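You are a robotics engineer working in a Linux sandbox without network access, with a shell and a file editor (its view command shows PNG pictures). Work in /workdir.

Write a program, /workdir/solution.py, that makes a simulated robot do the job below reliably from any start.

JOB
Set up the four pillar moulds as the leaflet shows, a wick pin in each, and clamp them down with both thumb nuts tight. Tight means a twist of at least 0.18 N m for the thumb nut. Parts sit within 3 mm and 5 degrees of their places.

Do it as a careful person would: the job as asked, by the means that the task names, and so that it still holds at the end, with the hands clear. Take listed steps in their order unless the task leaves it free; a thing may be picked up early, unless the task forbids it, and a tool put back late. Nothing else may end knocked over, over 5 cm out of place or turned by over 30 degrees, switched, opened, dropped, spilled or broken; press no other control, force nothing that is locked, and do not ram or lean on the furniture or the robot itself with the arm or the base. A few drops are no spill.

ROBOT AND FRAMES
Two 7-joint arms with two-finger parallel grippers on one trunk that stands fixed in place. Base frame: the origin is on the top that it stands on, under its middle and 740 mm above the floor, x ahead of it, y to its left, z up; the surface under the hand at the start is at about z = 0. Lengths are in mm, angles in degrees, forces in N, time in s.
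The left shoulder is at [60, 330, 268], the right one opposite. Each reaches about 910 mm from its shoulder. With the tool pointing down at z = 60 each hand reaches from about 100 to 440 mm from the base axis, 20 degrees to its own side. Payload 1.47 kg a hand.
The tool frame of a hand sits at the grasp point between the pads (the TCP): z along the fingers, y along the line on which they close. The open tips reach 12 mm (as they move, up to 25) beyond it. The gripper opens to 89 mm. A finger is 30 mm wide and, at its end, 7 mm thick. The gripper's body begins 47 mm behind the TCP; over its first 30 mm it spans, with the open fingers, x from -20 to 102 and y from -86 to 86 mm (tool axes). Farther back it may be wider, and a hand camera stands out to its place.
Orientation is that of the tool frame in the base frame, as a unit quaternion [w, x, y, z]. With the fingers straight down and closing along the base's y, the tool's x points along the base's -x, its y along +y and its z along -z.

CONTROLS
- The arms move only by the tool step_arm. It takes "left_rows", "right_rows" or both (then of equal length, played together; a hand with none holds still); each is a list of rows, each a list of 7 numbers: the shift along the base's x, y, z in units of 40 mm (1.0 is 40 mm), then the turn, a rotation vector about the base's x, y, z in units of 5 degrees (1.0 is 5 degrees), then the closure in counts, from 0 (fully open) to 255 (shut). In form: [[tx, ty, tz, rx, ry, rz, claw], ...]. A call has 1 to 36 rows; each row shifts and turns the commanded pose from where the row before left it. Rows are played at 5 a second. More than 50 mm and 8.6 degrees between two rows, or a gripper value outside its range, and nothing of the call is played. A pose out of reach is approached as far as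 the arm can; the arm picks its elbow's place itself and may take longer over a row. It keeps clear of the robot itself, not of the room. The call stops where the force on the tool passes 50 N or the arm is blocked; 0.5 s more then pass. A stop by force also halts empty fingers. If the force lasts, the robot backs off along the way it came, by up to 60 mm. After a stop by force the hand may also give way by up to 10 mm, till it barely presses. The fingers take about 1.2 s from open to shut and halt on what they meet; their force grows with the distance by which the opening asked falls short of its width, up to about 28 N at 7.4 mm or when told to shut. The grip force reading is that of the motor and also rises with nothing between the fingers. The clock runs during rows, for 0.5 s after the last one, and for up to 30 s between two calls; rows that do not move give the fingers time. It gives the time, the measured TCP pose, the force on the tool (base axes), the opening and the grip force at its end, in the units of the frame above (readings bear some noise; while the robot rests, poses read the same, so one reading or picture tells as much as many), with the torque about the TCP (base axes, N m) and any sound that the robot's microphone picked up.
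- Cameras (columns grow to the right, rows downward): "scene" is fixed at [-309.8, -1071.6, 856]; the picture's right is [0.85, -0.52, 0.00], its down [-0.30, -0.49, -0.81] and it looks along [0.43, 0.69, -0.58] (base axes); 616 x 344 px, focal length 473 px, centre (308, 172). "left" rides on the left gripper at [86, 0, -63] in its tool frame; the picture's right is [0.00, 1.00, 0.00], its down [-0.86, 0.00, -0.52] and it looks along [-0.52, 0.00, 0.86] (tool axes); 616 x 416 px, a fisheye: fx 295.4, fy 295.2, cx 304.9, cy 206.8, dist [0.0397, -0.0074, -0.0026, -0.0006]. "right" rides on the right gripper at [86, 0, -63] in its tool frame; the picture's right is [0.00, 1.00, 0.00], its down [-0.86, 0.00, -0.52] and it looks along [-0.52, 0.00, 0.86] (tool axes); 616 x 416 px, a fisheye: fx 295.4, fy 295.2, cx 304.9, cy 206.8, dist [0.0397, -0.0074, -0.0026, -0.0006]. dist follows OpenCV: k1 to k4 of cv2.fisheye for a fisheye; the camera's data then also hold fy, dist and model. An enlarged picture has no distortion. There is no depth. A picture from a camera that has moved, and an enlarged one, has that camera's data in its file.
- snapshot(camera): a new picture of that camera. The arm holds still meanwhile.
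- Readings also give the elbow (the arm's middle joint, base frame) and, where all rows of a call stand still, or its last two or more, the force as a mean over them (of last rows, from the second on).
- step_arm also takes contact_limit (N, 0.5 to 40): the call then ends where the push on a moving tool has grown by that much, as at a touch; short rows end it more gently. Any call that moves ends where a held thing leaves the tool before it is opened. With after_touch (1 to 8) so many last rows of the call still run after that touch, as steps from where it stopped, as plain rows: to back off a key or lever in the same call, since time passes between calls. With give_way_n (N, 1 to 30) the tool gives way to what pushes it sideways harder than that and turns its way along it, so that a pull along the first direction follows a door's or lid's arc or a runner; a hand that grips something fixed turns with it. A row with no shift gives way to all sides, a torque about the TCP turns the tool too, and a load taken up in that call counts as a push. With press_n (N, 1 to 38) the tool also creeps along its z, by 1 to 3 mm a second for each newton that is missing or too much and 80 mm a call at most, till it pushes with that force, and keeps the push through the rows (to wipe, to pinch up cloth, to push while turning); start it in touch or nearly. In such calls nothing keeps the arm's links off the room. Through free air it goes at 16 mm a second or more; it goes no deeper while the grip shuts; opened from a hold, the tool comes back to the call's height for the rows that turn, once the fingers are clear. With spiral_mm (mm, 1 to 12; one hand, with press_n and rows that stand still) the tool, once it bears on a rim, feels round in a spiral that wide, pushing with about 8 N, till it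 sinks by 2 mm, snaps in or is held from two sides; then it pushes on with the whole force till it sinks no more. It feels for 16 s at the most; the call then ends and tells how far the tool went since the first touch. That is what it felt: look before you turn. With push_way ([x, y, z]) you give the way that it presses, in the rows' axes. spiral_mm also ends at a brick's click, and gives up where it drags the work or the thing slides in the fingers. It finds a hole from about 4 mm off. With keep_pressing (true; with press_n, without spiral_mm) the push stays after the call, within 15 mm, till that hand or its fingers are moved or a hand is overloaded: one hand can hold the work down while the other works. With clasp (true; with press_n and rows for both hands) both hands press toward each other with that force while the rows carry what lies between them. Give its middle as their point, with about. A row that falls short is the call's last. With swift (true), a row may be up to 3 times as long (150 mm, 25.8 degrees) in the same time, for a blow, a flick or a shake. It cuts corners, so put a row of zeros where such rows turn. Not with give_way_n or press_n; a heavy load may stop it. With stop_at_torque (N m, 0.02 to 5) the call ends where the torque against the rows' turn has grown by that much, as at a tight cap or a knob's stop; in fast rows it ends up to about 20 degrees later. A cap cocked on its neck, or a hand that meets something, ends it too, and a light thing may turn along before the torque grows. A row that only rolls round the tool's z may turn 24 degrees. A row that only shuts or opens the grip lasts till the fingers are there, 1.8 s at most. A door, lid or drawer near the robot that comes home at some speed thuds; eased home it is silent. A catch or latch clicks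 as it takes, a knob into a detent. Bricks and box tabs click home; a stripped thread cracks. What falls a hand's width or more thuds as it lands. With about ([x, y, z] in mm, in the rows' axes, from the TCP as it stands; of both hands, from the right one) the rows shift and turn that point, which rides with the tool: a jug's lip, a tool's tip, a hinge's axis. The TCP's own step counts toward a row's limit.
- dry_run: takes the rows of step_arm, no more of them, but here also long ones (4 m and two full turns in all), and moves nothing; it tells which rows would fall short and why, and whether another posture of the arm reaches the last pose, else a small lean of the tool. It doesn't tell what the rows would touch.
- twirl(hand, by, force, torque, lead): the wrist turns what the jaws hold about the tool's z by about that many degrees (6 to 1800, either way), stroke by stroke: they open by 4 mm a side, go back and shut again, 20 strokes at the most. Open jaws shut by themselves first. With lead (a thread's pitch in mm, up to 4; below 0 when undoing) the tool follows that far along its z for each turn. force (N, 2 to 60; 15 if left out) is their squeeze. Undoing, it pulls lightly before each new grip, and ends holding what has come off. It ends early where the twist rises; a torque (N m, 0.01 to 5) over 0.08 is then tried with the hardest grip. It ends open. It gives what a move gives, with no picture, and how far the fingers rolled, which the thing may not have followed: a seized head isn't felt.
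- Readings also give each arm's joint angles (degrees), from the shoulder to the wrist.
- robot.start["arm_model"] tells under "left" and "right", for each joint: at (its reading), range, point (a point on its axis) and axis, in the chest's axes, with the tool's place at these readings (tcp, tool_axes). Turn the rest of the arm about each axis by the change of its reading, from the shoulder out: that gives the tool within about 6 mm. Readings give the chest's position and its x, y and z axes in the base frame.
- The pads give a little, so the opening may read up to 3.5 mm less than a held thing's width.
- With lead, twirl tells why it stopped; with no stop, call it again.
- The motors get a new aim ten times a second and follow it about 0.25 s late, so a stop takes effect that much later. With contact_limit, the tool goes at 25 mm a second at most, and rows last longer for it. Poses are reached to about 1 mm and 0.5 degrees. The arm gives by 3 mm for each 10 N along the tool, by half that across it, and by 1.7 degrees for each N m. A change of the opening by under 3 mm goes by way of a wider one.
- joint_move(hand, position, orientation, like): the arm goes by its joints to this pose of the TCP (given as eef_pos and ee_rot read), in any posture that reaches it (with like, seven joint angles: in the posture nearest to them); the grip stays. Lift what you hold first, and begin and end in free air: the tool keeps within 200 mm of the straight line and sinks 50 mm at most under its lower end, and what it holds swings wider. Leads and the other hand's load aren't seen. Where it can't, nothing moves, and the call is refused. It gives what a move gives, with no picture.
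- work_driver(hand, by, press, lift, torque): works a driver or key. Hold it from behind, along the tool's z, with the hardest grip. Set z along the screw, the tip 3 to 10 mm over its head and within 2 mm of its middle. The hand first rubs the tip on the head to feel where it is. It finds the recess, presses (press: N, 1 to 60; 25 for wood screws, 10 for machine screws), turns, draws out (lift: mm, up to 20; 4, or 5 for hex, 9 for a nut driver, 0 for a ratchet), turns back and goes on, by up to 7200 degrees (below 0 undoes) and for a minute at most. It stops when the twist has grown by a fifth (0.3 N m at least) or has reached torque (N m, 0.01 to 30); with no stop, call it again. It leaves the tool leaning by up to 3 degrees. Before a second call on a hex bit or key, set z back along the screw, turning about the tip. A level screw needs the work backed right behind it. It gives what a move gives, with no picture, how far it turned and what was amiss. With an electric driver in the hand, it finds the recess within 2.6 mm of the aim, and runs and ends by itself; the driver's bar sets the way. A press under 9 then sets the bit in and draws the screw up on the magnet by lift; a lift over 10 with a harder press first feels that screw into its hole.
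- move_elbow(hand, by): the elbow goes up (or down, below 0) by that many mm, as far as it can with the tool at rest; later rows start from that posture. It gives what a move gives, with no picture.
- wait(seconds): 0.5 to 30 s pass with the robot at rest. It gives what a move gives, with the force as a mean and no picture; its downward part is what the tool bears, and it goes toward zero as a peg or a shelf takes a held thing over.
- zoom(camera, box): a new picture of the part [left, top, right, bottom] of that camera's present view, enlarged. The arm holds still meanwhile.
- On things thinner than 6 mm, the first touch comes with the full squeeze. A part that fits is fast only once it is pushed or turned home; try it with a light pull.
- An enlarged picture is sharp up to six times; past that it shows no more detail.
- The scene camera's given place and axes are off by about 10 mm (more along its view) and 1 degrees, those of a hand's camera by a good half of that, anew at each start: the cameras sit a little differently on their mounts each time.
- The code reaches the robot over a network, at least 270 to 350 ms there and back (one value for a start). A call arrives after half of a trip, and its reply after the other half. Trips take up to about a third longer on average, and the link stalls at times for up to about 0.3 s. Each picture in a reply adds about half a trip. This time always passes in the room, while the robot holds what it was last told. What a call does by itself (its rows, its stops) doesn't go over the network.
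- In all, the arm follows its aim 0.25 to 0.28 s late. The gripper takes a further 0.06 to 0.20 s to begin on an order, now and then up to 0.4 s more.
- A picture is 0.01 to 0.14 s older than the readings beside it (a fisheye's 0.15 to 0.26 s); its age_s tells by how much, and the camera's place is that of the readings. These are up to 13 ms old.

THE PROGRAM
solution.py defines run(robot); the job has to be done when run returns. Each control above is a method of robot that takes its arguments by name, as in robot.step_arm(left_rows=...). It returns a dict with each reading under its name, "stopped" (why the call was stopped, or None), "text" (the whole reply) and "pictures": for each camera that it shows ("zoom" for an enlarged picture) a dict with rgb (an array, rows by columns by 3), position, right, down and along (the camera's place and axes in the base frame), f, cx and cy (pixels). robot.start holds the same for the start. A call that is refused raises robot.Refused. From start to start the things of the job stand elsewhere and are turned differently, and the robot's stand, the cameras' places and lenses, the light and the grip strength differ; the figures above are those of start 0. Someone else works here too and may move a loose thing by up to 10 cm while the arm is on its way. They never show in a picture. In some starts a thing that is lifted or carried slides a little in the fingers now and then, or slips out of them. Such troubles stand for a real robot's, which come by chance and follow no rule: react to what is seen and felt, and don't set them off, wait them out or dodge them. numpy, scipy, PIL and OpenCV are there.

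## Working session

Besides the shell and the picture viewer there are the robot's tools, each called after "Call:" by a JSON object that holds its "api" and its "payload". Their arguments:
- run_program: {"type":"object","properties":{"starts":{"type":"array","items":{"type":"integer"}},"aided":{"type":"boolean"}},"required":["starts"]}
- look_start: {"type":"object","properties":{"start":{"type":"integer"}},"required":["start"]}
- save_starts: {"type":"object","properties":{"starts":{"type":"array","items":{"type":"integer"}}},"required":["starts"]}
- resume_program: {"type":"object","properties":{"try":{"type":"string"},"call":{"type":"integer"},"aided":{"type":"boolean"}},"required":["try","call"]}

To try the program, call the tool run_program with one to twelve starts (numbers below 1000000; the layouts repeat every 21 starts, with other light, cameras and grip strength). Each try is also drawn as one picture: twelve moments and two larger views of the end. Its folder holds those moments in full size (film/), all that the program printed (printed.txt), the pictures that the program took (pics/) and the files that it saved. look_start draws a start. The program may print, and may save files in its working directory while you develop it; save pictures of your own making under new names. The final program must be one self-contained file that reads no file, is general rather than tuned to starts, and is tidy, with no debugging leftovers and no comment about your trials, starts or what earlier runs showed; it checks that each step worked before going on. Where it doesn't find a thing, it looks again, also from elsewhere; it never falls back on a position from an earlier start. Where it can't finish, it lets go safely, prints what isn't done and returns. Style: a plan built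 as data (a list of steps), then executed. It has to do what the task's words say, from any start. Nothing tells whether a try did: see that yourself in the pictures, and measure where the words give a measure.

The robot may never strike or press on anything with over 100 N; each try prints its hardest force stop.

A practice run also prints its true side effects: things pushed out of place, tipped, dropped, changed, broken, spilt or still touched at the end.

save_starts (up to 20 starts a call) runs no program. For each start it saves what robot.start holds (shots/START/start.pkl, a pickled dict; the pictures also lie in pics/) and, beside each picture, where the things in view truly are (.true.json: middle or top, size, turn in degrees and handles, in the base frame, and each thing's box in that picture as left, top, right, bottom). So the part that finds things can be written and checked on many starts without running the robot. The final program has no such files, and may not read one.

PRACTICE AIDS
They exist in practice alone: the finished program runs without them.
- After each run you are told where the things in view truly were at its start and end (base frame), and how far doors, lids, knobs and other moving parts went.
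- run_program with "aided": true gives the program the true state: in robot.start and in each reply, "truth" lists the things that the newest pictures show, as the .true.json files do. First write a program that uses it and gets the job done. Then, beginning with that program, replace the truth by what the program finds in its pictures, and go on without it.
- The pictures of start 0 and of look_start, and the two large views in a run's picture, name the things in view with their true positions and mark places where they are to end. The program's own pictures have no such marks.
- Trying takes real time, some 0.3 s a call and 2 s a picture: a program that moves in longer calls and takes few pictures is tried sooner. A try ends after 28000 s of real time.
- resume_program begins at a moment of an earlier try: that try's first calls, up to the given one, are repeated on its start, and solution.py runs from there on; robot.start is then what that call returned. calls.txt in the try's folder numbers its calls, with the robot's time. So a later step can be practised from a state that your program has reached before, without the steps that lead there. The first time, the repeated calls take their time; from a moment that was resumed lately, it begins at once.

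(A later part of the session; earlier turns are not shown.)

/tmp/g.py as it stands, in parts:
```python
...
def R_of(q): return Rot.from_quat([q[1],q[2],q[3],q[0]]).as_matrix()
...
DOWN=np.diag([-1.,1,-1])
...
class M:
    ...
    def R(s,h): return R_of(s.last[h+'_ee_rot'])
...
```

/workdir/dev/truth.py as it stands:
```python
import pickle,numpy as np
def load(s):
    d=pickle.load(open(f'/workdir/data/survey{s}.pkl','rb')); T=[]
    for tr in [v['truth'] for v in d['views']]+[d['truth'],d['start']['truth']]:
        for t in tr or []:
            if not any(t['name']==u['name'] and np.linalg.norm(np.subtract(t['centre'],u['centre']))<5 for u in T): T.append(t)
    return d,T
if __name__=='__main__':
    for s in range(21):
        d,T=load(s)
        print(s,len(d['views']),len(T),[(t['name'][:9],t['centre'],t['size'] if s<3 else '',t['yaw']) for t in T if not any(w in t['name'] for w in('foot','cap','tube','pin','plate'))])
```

View /tmp/t.png

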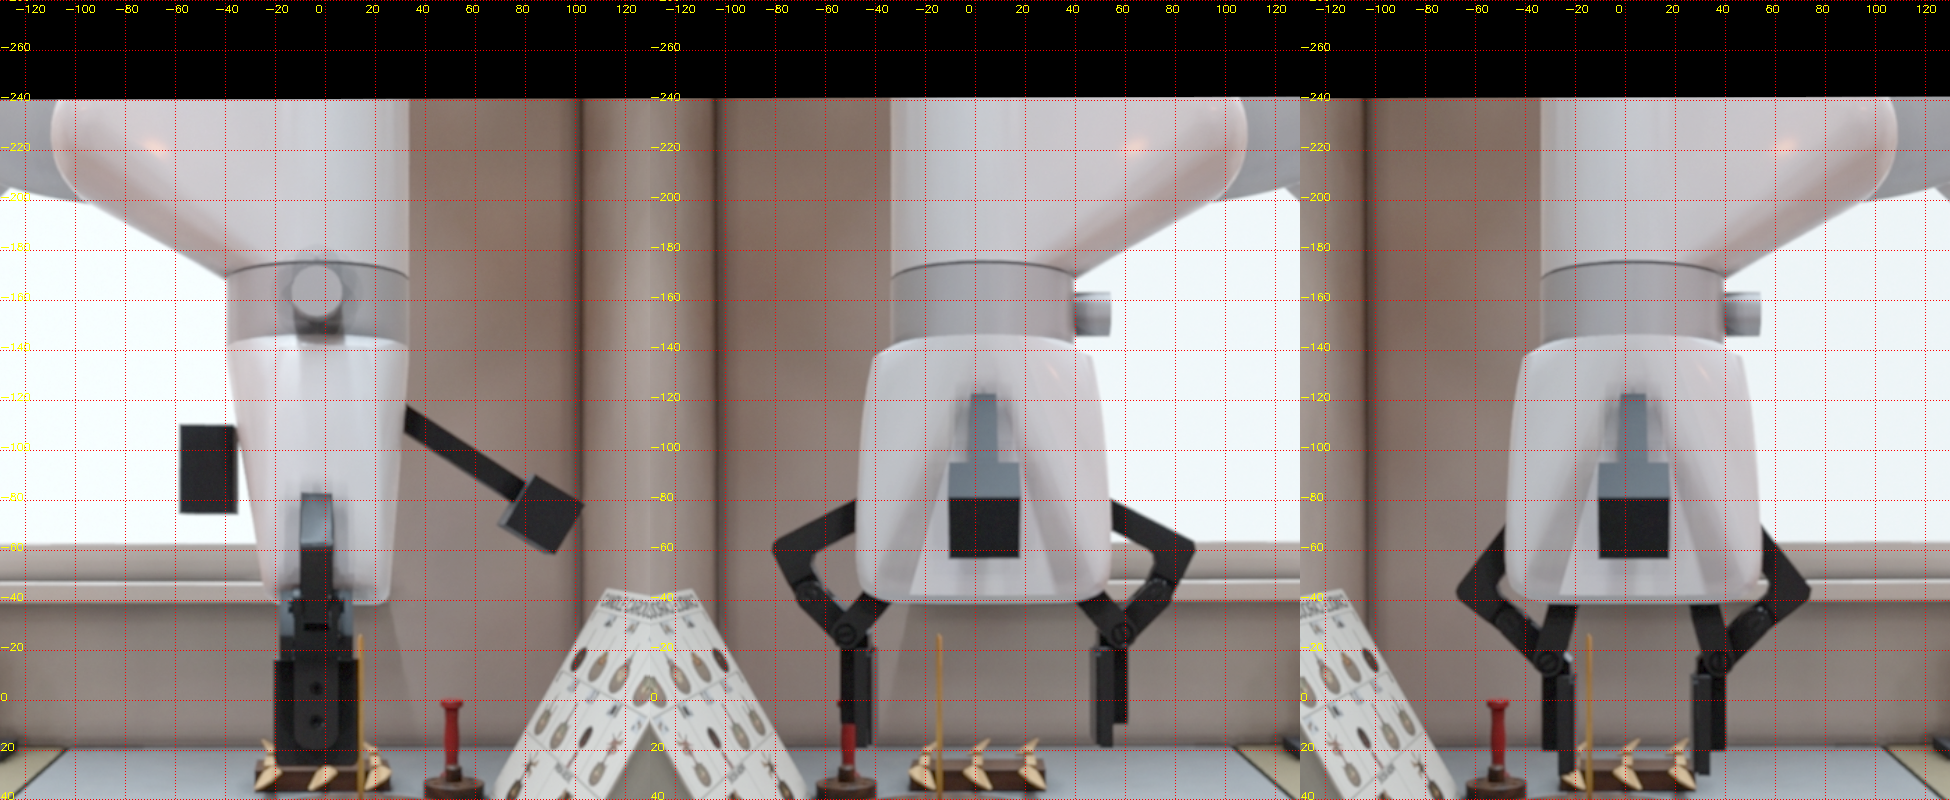

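View /tmp/t2.png

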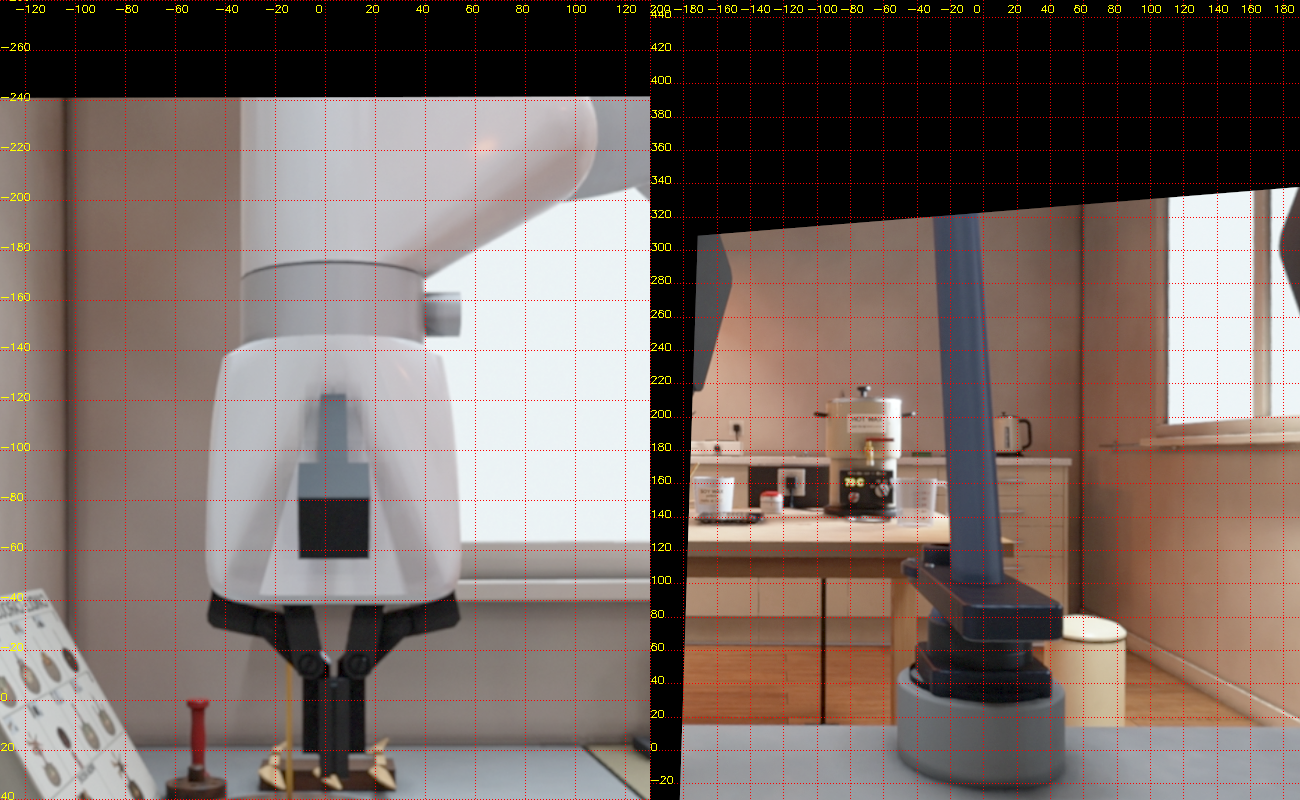

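```bash
cd /workdir
cat dev/mini.py > /tmp/g.py; cat >> /tmp/g.py <<'E'
import pickle
np.set_printoptions(precision=3,suppress=True,linewidth=150)
for s in (0,1,2):
  d=pickle.load(open(f'data/survey{s}.pkl','rb'))
  for v in d['views'][2:10]:
    p=v['pic']; R=R_of(v['rot']); C=np.c_[p['right'],p['down'],p['along']]
    N=np.c_[[0,1,0],[-.8561,0,-.5168],[-.5168,0,.8561]]
    print(s,v['hand'],R.T@(p['position']-v['pos']),Rot.from_matrix(R.T@C@N.T).as_rotvec(degrees=True))
E
python3 /tmp/g.py
```

```text
0 left [ 86.849  -0.921 -63.432] [-0.033  0.02  -0.147]
0 left [ 87.187  -0.495 -63.365] [-0.001 -0.046 -0.011]
0 left [ 85.826   0.929 -63.597] [ 0.011 -0.001 -0.082]
0 left [ 87.19   -0.558 -63.032] [-0.072 -0.022 -0.028]
0 right [ 85.593   0.398 -62.811] [ 0.133 -0.037  0.056]
0 right [ 86.467   0.095 -62.427] [ 0.007 -0.021 -0.038]
0 right [ 86.533   0.005 -62.704] [-0.066  0.001 -0.007]
0 right [ 86.57   -0.049 -62.844] [-0.032  0.007 -0.051]
1 left [ 86.063   1.138 -63.678] [-0.01  -0.105 -0.056]
1 left [ 85.964   1.4   -63.81 ] [ 0.017 -0.087  0.018]
1 left [ 86.26   -1.563 -62.871] [0.098 0.01  0.049]
1 left [ 85.505   0.326 -63.712] [-0.045 -0.09  -0.079]
1 right [ 86.086  -0.313 -62.652] [ 0.017 -0.008  0.153]
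1 right [ 85.569   0.016 -62.755] [ 0.085  0.008 -0.062]
1 right [ 85.625   0.229 -62.668] [-0.054 -0.11   0.024]
1 right [ 86.002  -0.414 -62.961] [-0.113 -0.026 -0.059]
2 left [ 87.933   0.749 -63.074] [-0.006 -0.085  0.228]
2 left [ 87.155   0.3   -63.502] [0.03  0.173 0.084]
2 left [ 84.622  -0.286 -64.077] [-0.107 -0.076  0.076]
2 left [ 87.826   1.325 -62.889] [-0.04  -0.055  0.036]
2 right [ 85.599   0.177 -62.599] [-0.031 -0.078  0.1  ]
2 right [ 85.309   0.774 -62.786] [-0.073 -0.003 -0.103]
2 right [ 86.628   0.548 -62.677] [ 0.008  0.035 -0.026]
2 right [ 86.525   0.198 -62.348] [0.01  0.056 0.013]
```

```bash
cd /workdir; cat dev/mini.py > /tmp/g.py; cat >> /tmp/g.py <<'E'
import pickle
np.set_printoptions(precision=2,suppress=True,linewidth=150)
for s in (0,1,2,3,4):
  d=pickle.load(open(f'data/survey{s}.pkl','rb'))
  for h in ('left','right'):
    E=[]
    for v in d['views']:
      if v['hand']!=h: continue
      p=v['pic']; R=R_of(v['rot']); E.append(p['position']-v['pos']-R@[86,0,-63])
    st=d['start']; print(s,h,np.mean(E,0),np.std(E,0), st['pictures'][h]['position']-st[h+'_eef_pos']-DOWN@[86,0,-63])
    if s==0: print(np.array(E))
E
python3 /tmp/g.py
```

```text
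0 left [0.82 0.7  0.66] [0.16 0.19 0.14] [0.6 0.8 0.4]
[[0.5  0.95 0.77]
 [0.99 0.47 0.82]
 [0.8  0.79 0.69]
 [0.99 0.5  0.75]
 [0.79 0.62 0.5 ]
 [0.85 0.9  0.43]]
0 right [ 0.51  0.31 -0.21] [0.26 0.2  0.15] [ 0.2  0.3 -0.5]
[[ 0.43  0.27 -0.32]
 [ 0.1   0.63 -0.38]
 [ 0.59  0.1  -0.1 ]
 [ 0.59  0.05  0.05]
 [ 0.41  0.36 -0.17]
 [ 0.95  0.42 -0.34]]
1 left [-0.63 -0.99  0.43] [0.37 0.28 0.25] [-0.8 -0.8  0.6]
1 right [-0.18 -0.21 -0.3 ] [0.15 0.3  0.13] [-0.6 -0.5 -0.3]
2 left [ 1.44 -0.65  0.67] [0.39 0.31 0.15] [ 1.2 -0.8  0.4]
2 right [ 0.65 -0.4  -0.43] [0.18 0.36 0.15] [ 0.6 -0.4 -1. ]
3 left [ 0.02 -1.09  0.51] [0.23 0.18 0.14] [-0.3 -1.1  0.4]
3 right [-0.25 -0.36 -0.28] [0.22 0.28 0.23] [-0.5 -0.7 -0.5]
4 left [0.22 1.01 0.53] [0.25 0.27 0.14] [-0.3  0.9  0.5]
4 right [ 0.06  0.48 -0.36] [0.18 0.31 0.1 ] [ 0.   0.4 -0.4]
```

```bash
cd /workdir; mkdir -p src; cat > src/a_geometry.py <<'E'
"""Set up the pillar mould kit: feet, wick pins, tubes, caps, clamp bar and thumb nuts.

The hand cameras survey the table and calibrate themselves on the coloured parts.
The leaflet's steps are then laid out as a plan and carried out one by one; each
part is found again just before it is gripped, measured in the hand, set in by
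touch and checked in a picture.  Lengths are in mm and angles in degrees.
"""
from dataclasses import dataclass, field

import cv2
import numpy as np
from scipy import ndimage
from scipy.optimize import least_squares
from scipy.spatial.transform import Rotation

# ------------------------------------------------------------------ geometry

UP = np.array([0.0, 0.0, 1.0])
POINTING_DOWN = np.diag([-1.0, 1.0, -1.0])


def turn(vector):
    """Rotation matrix of a rotation vector in degrees."""
    return cv2.Rodrigues(np.radians(np.asarray(vector, float)))[0]


def turn_y(angle):
    c, s = np.cos(np.radians(angle)), np.sin(np.radians(angle))
    return np.array([[c, 0, s], [0, 1, 0], [-s, 0, c]])


def turn_z(angle):
    c, s = np.cos(np.radians(angle)), np.sin(np.radians(angle))
    return np.array([[c, -s, 0], [s, c, 0], [0, 0, 1]])


def turn_between(start, end):
    """Rotation vector (degrees, base axes) that takes one orientation to another."""
    return Rotation.from_matrix(end @ start.T).as_rotvec(degrees=True)


def heading(vector):
    return float(np.degrees(np.arctan2(vector[1], vector[0])))


def wrap(angle):
    return (angle + 180) % 360 - 180


def unit(vector):
    return vector / np.maximum(np.linalg.norm(vector, axis=-1, keepdims=True), 1e-9)


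def apart(a, b):
    """Distance between two points as seen from above."""
    return float(np.hypot(a[0] - b[0], a[1] - b[1]))


@dataclass
class Pose:
    """A frame: its origin and its axes (as columns)."""
    at: np.ndarray
    axes: np.ndarray = field(default_factory=lambda: np.eye(3))

    def __post_init__(self):
        self.at = np.array(self.at, float)

    def __matmul__(self, other):
        return Pose(self.apply(other.at), self.axes @ other.axes)

    def apply(self, points):
        return np.asarray(points, float) @ self.axes.T + self.at

    def inverse(self):
        return Pose(-self.at @ self.axes, self.axes.T)

    def shifted(self, by):
        return Pose(self.at + by, self.axes)

    def nudged(self, change):
        """Shifted by change[:3] and turned about its origin by change[3:]."""
        return Pose(self.at + change[:3], turn(change[3:]) @ self.axes)

    @property
    def yaw(self):
        return heading(self.axes[:, 0])

    @property
    def lean(self):
        """Angle of its z from the vertical."""
        return float(np.degrees(np.arccos(np.clip(self.axes[2, 2], -1, 1))))


E
cat > dev/v0.py <<'E'
CAMERA_ON_TOOL = Pose([86, 0, -63], np.array([[0, -0.8561, -0.5168], [1, 0, 0], [0, -0.5168, 0.8561]]))
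def tip_reach(w): return -29.9+np.sqrt(55**2-(w/2-9.7)**2)
class Mount:
    def __init__(s): s.error=np.zeros(9)
class View:
    def __init__(s,picture,mount,opening=89):
        s.mount=mount; s.rgb=picture['rgb'].astype(np.float32)
        s.given=Pose(picture['position'],np.column_stack([picture[k] for k in('right','down','along')]))
        s.focal=np.array([picture['f'],picture.get('fy',picture['f'])]); s.centre=np.array([picture['cx'],picture['cy']]); s.dist=picture.get('dist')
        s.tool=s.given@CAMERA_ON_TOOL.inverse()
    @property
    def eye(s):
        e=s.mount.error
        return (s.given@Pose(e[:3],turn(e[3:6]))).shifted(e[6:])
    def project(s,points,eye=None):
        eye=eye or s.eye
        v=(points-eye.at)@eye.axes
        if s.dist is None: return s.centre+s.focal*v[...,:2]/np.maximum(v[...,2:],1e-3)
        r=np.hypot(v[...,:1],v[...,1:2])+1e-9; t=np.arctan2(r,v[...,2:]); t2=np.minimum(t,1.3)**2; k=s.dist
        return s.centre+s.focal*v[...,:2]/r*t*(1+t2*(k[0]+t2*(k[1]+t2*(k[2]+t2*k[3]))))
    def ortho(s,img,X):
        uv=s.project(X).astype(np.float32); return cv2.remap(img,uv[...,0],uv[...,1],cv2.INTER_LINEAR)
E
cat src/a_geometry.py dev/v0.py > /tmp/g.py; cat >> /tmp/g.py <<'E'
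import sys; sys.path.insert(0,'dev')
from truth import load
np.set_printoptions(precision=2,suppress=True,linewidth=170)
# colour statistics at true part places and on the table
rows={}
for s in range(21):
    d,T=load(s)
    for v in d['views']:
        V=View(v['pic'],Mount())
        g=np.stack(np.meshgrid(np.arange(60,480,10.),np.arange(-450,450,10.),[0.]),-1).reshape(-1,3); uv=V.project(g)
        ok=(uv[:,0]>60)&(uv[:,0]<550)&(uv[:,1]>5)&(uv[:,1]<250); px=V.rgb[uv[ok,1].astype(int),uv[ok,0].astype(int)]
        tab=np.median(px,0); rows.setdefault('table',[]).append(tab)
        for t in T:
            if 'foot' in t['name'] or 'cap' in t['name']:
                u=V.project(np.array(t['centre']))
                if 60<u[0]<550 and 20<u[1]<235:
                    p=V.rgb[int(u[1])-9:int(u[1])+10,int(u[0])-9:int(u[0])+10].reshape(-1,3)/tab*128
                    sat=(p.max(1)-p.min(1)); p=p[sat>np.percentile(sat,60)]
                    rows.setdefault(t['name'].split()[0],[]).append(np.median(p,0))
for k,a in rows.items():
    a=np.array(a); hsv=cv2.cvtColor(a[None].astype(np.float32)/255,cv2.COLOR_RGB2HSV)[0]
    if k=='red': hsv[:,0]=wrap(hsv[:,0])
    print(k,len(a),np.percentile(hsv,[0,2,50,98,100],axis=0).T)
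E
python3 /tmp/g.py; python3 -c "
import sys; sys.path.insert(0,'dev')
from truth import load
import numpy as np,cv2
ims=[load(s)[0]['views'][k]['pic']['rgb'][::-1,::-1] for s,k in [(2,0),(5,4),(8,1),(11,7),(13,6),(14,4),(16,10),(18,6),(20,0)]]
cv2.imwrite('/tmp/t.png',np.vstack([np.hstack(ims[i:i+3]) for i in (0,3,6)])[...,::-1])"
```

```text
table 252 [[  0.     0.   126.   342.51 351.43]
 [  0.01   0.01   0.06   0.15   0.17]
 [  0.3    0.36   0.53   0.75   0.81]]
red 207 [[-2.51 -1.49  1.93  6.41 12.87]
 [ 0.38  0.4   0.69  0.92  0.94]
 [ 0.34  0.37  0.51  0.72  0.78]]
yellow 185 [[35.9  38.57 43.33 51.49 53.66]
 [ 0.25  0.47  0.75  0.93  0.96]
 [ 0.39  0.48  0.68  0.92  0.97]]
green 161 [[114.19 119.34 130.68 143.43 150.51]
 [  0.24   0.29   0.47   0.71   0.72]
 [  0.12   0.14   0.36   0.54   0.59]]
blue 111 [[219.18 219.95 223.06 226.08 228.99]
 [  0.42   0.51   0.73   0.88   0.91]
 [  0.18   0.21   0.38   0.6    0.62]]
```

View /tmp/t.png

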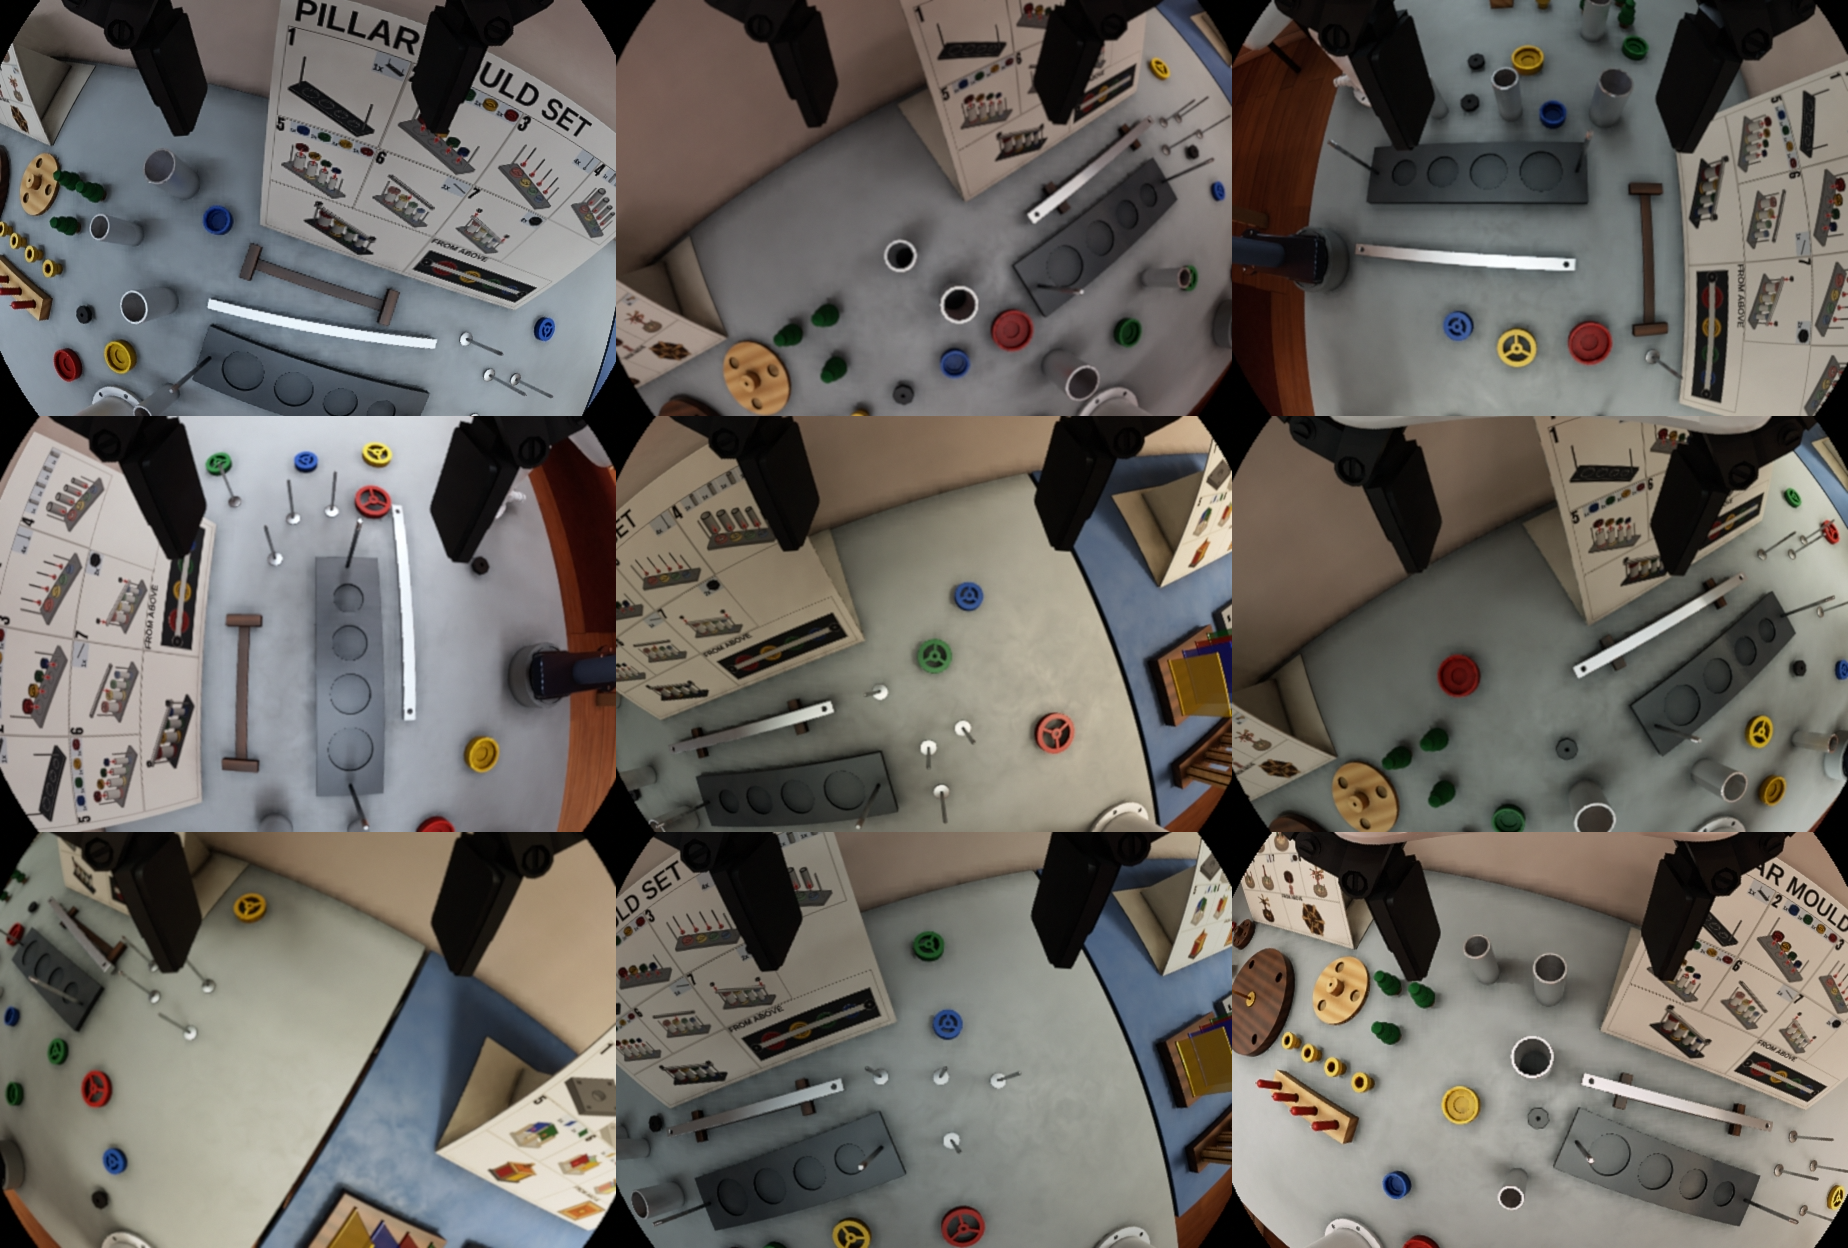

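```bash
cd /workdir; cat src/a_geometry.py dev/v0.py > /tmp/g.py; cat >> /tmp/g.py <<'E'
import sys; sys.path.insert(0,'dev')
from truth import load
ims=[]
for s in range(21):
    d,T=load(s); c=[t for t in T if 'plate' in t['name']][0]['centre']
    x,y=np.meshgrid(np.arange(c[0]+190,c[0]-140,-1.),np.arange(c[1]+240,c[1]-260,-1.),indexing='ij')
    V=View(d['views'][1 if c[1]<60 else 7]['pic'],Mount()); im=V.ortho(V.rgb,np.stack([x,y,0*x+20],-1)).astype(np.uint8); cv2.putText(im,str(s),(5,20),0,.7,(255,255,0),2); ims.append(im)
ims+= [0*ims[0]]*3
cv2.imwrite('/tmp/t.png',np.vstack([np.hstack(ims[i:i+4]) for i in range(0,24,4)])[...,::-1])
E
python3 /tmp/g.py
```

```text
(no output)
```

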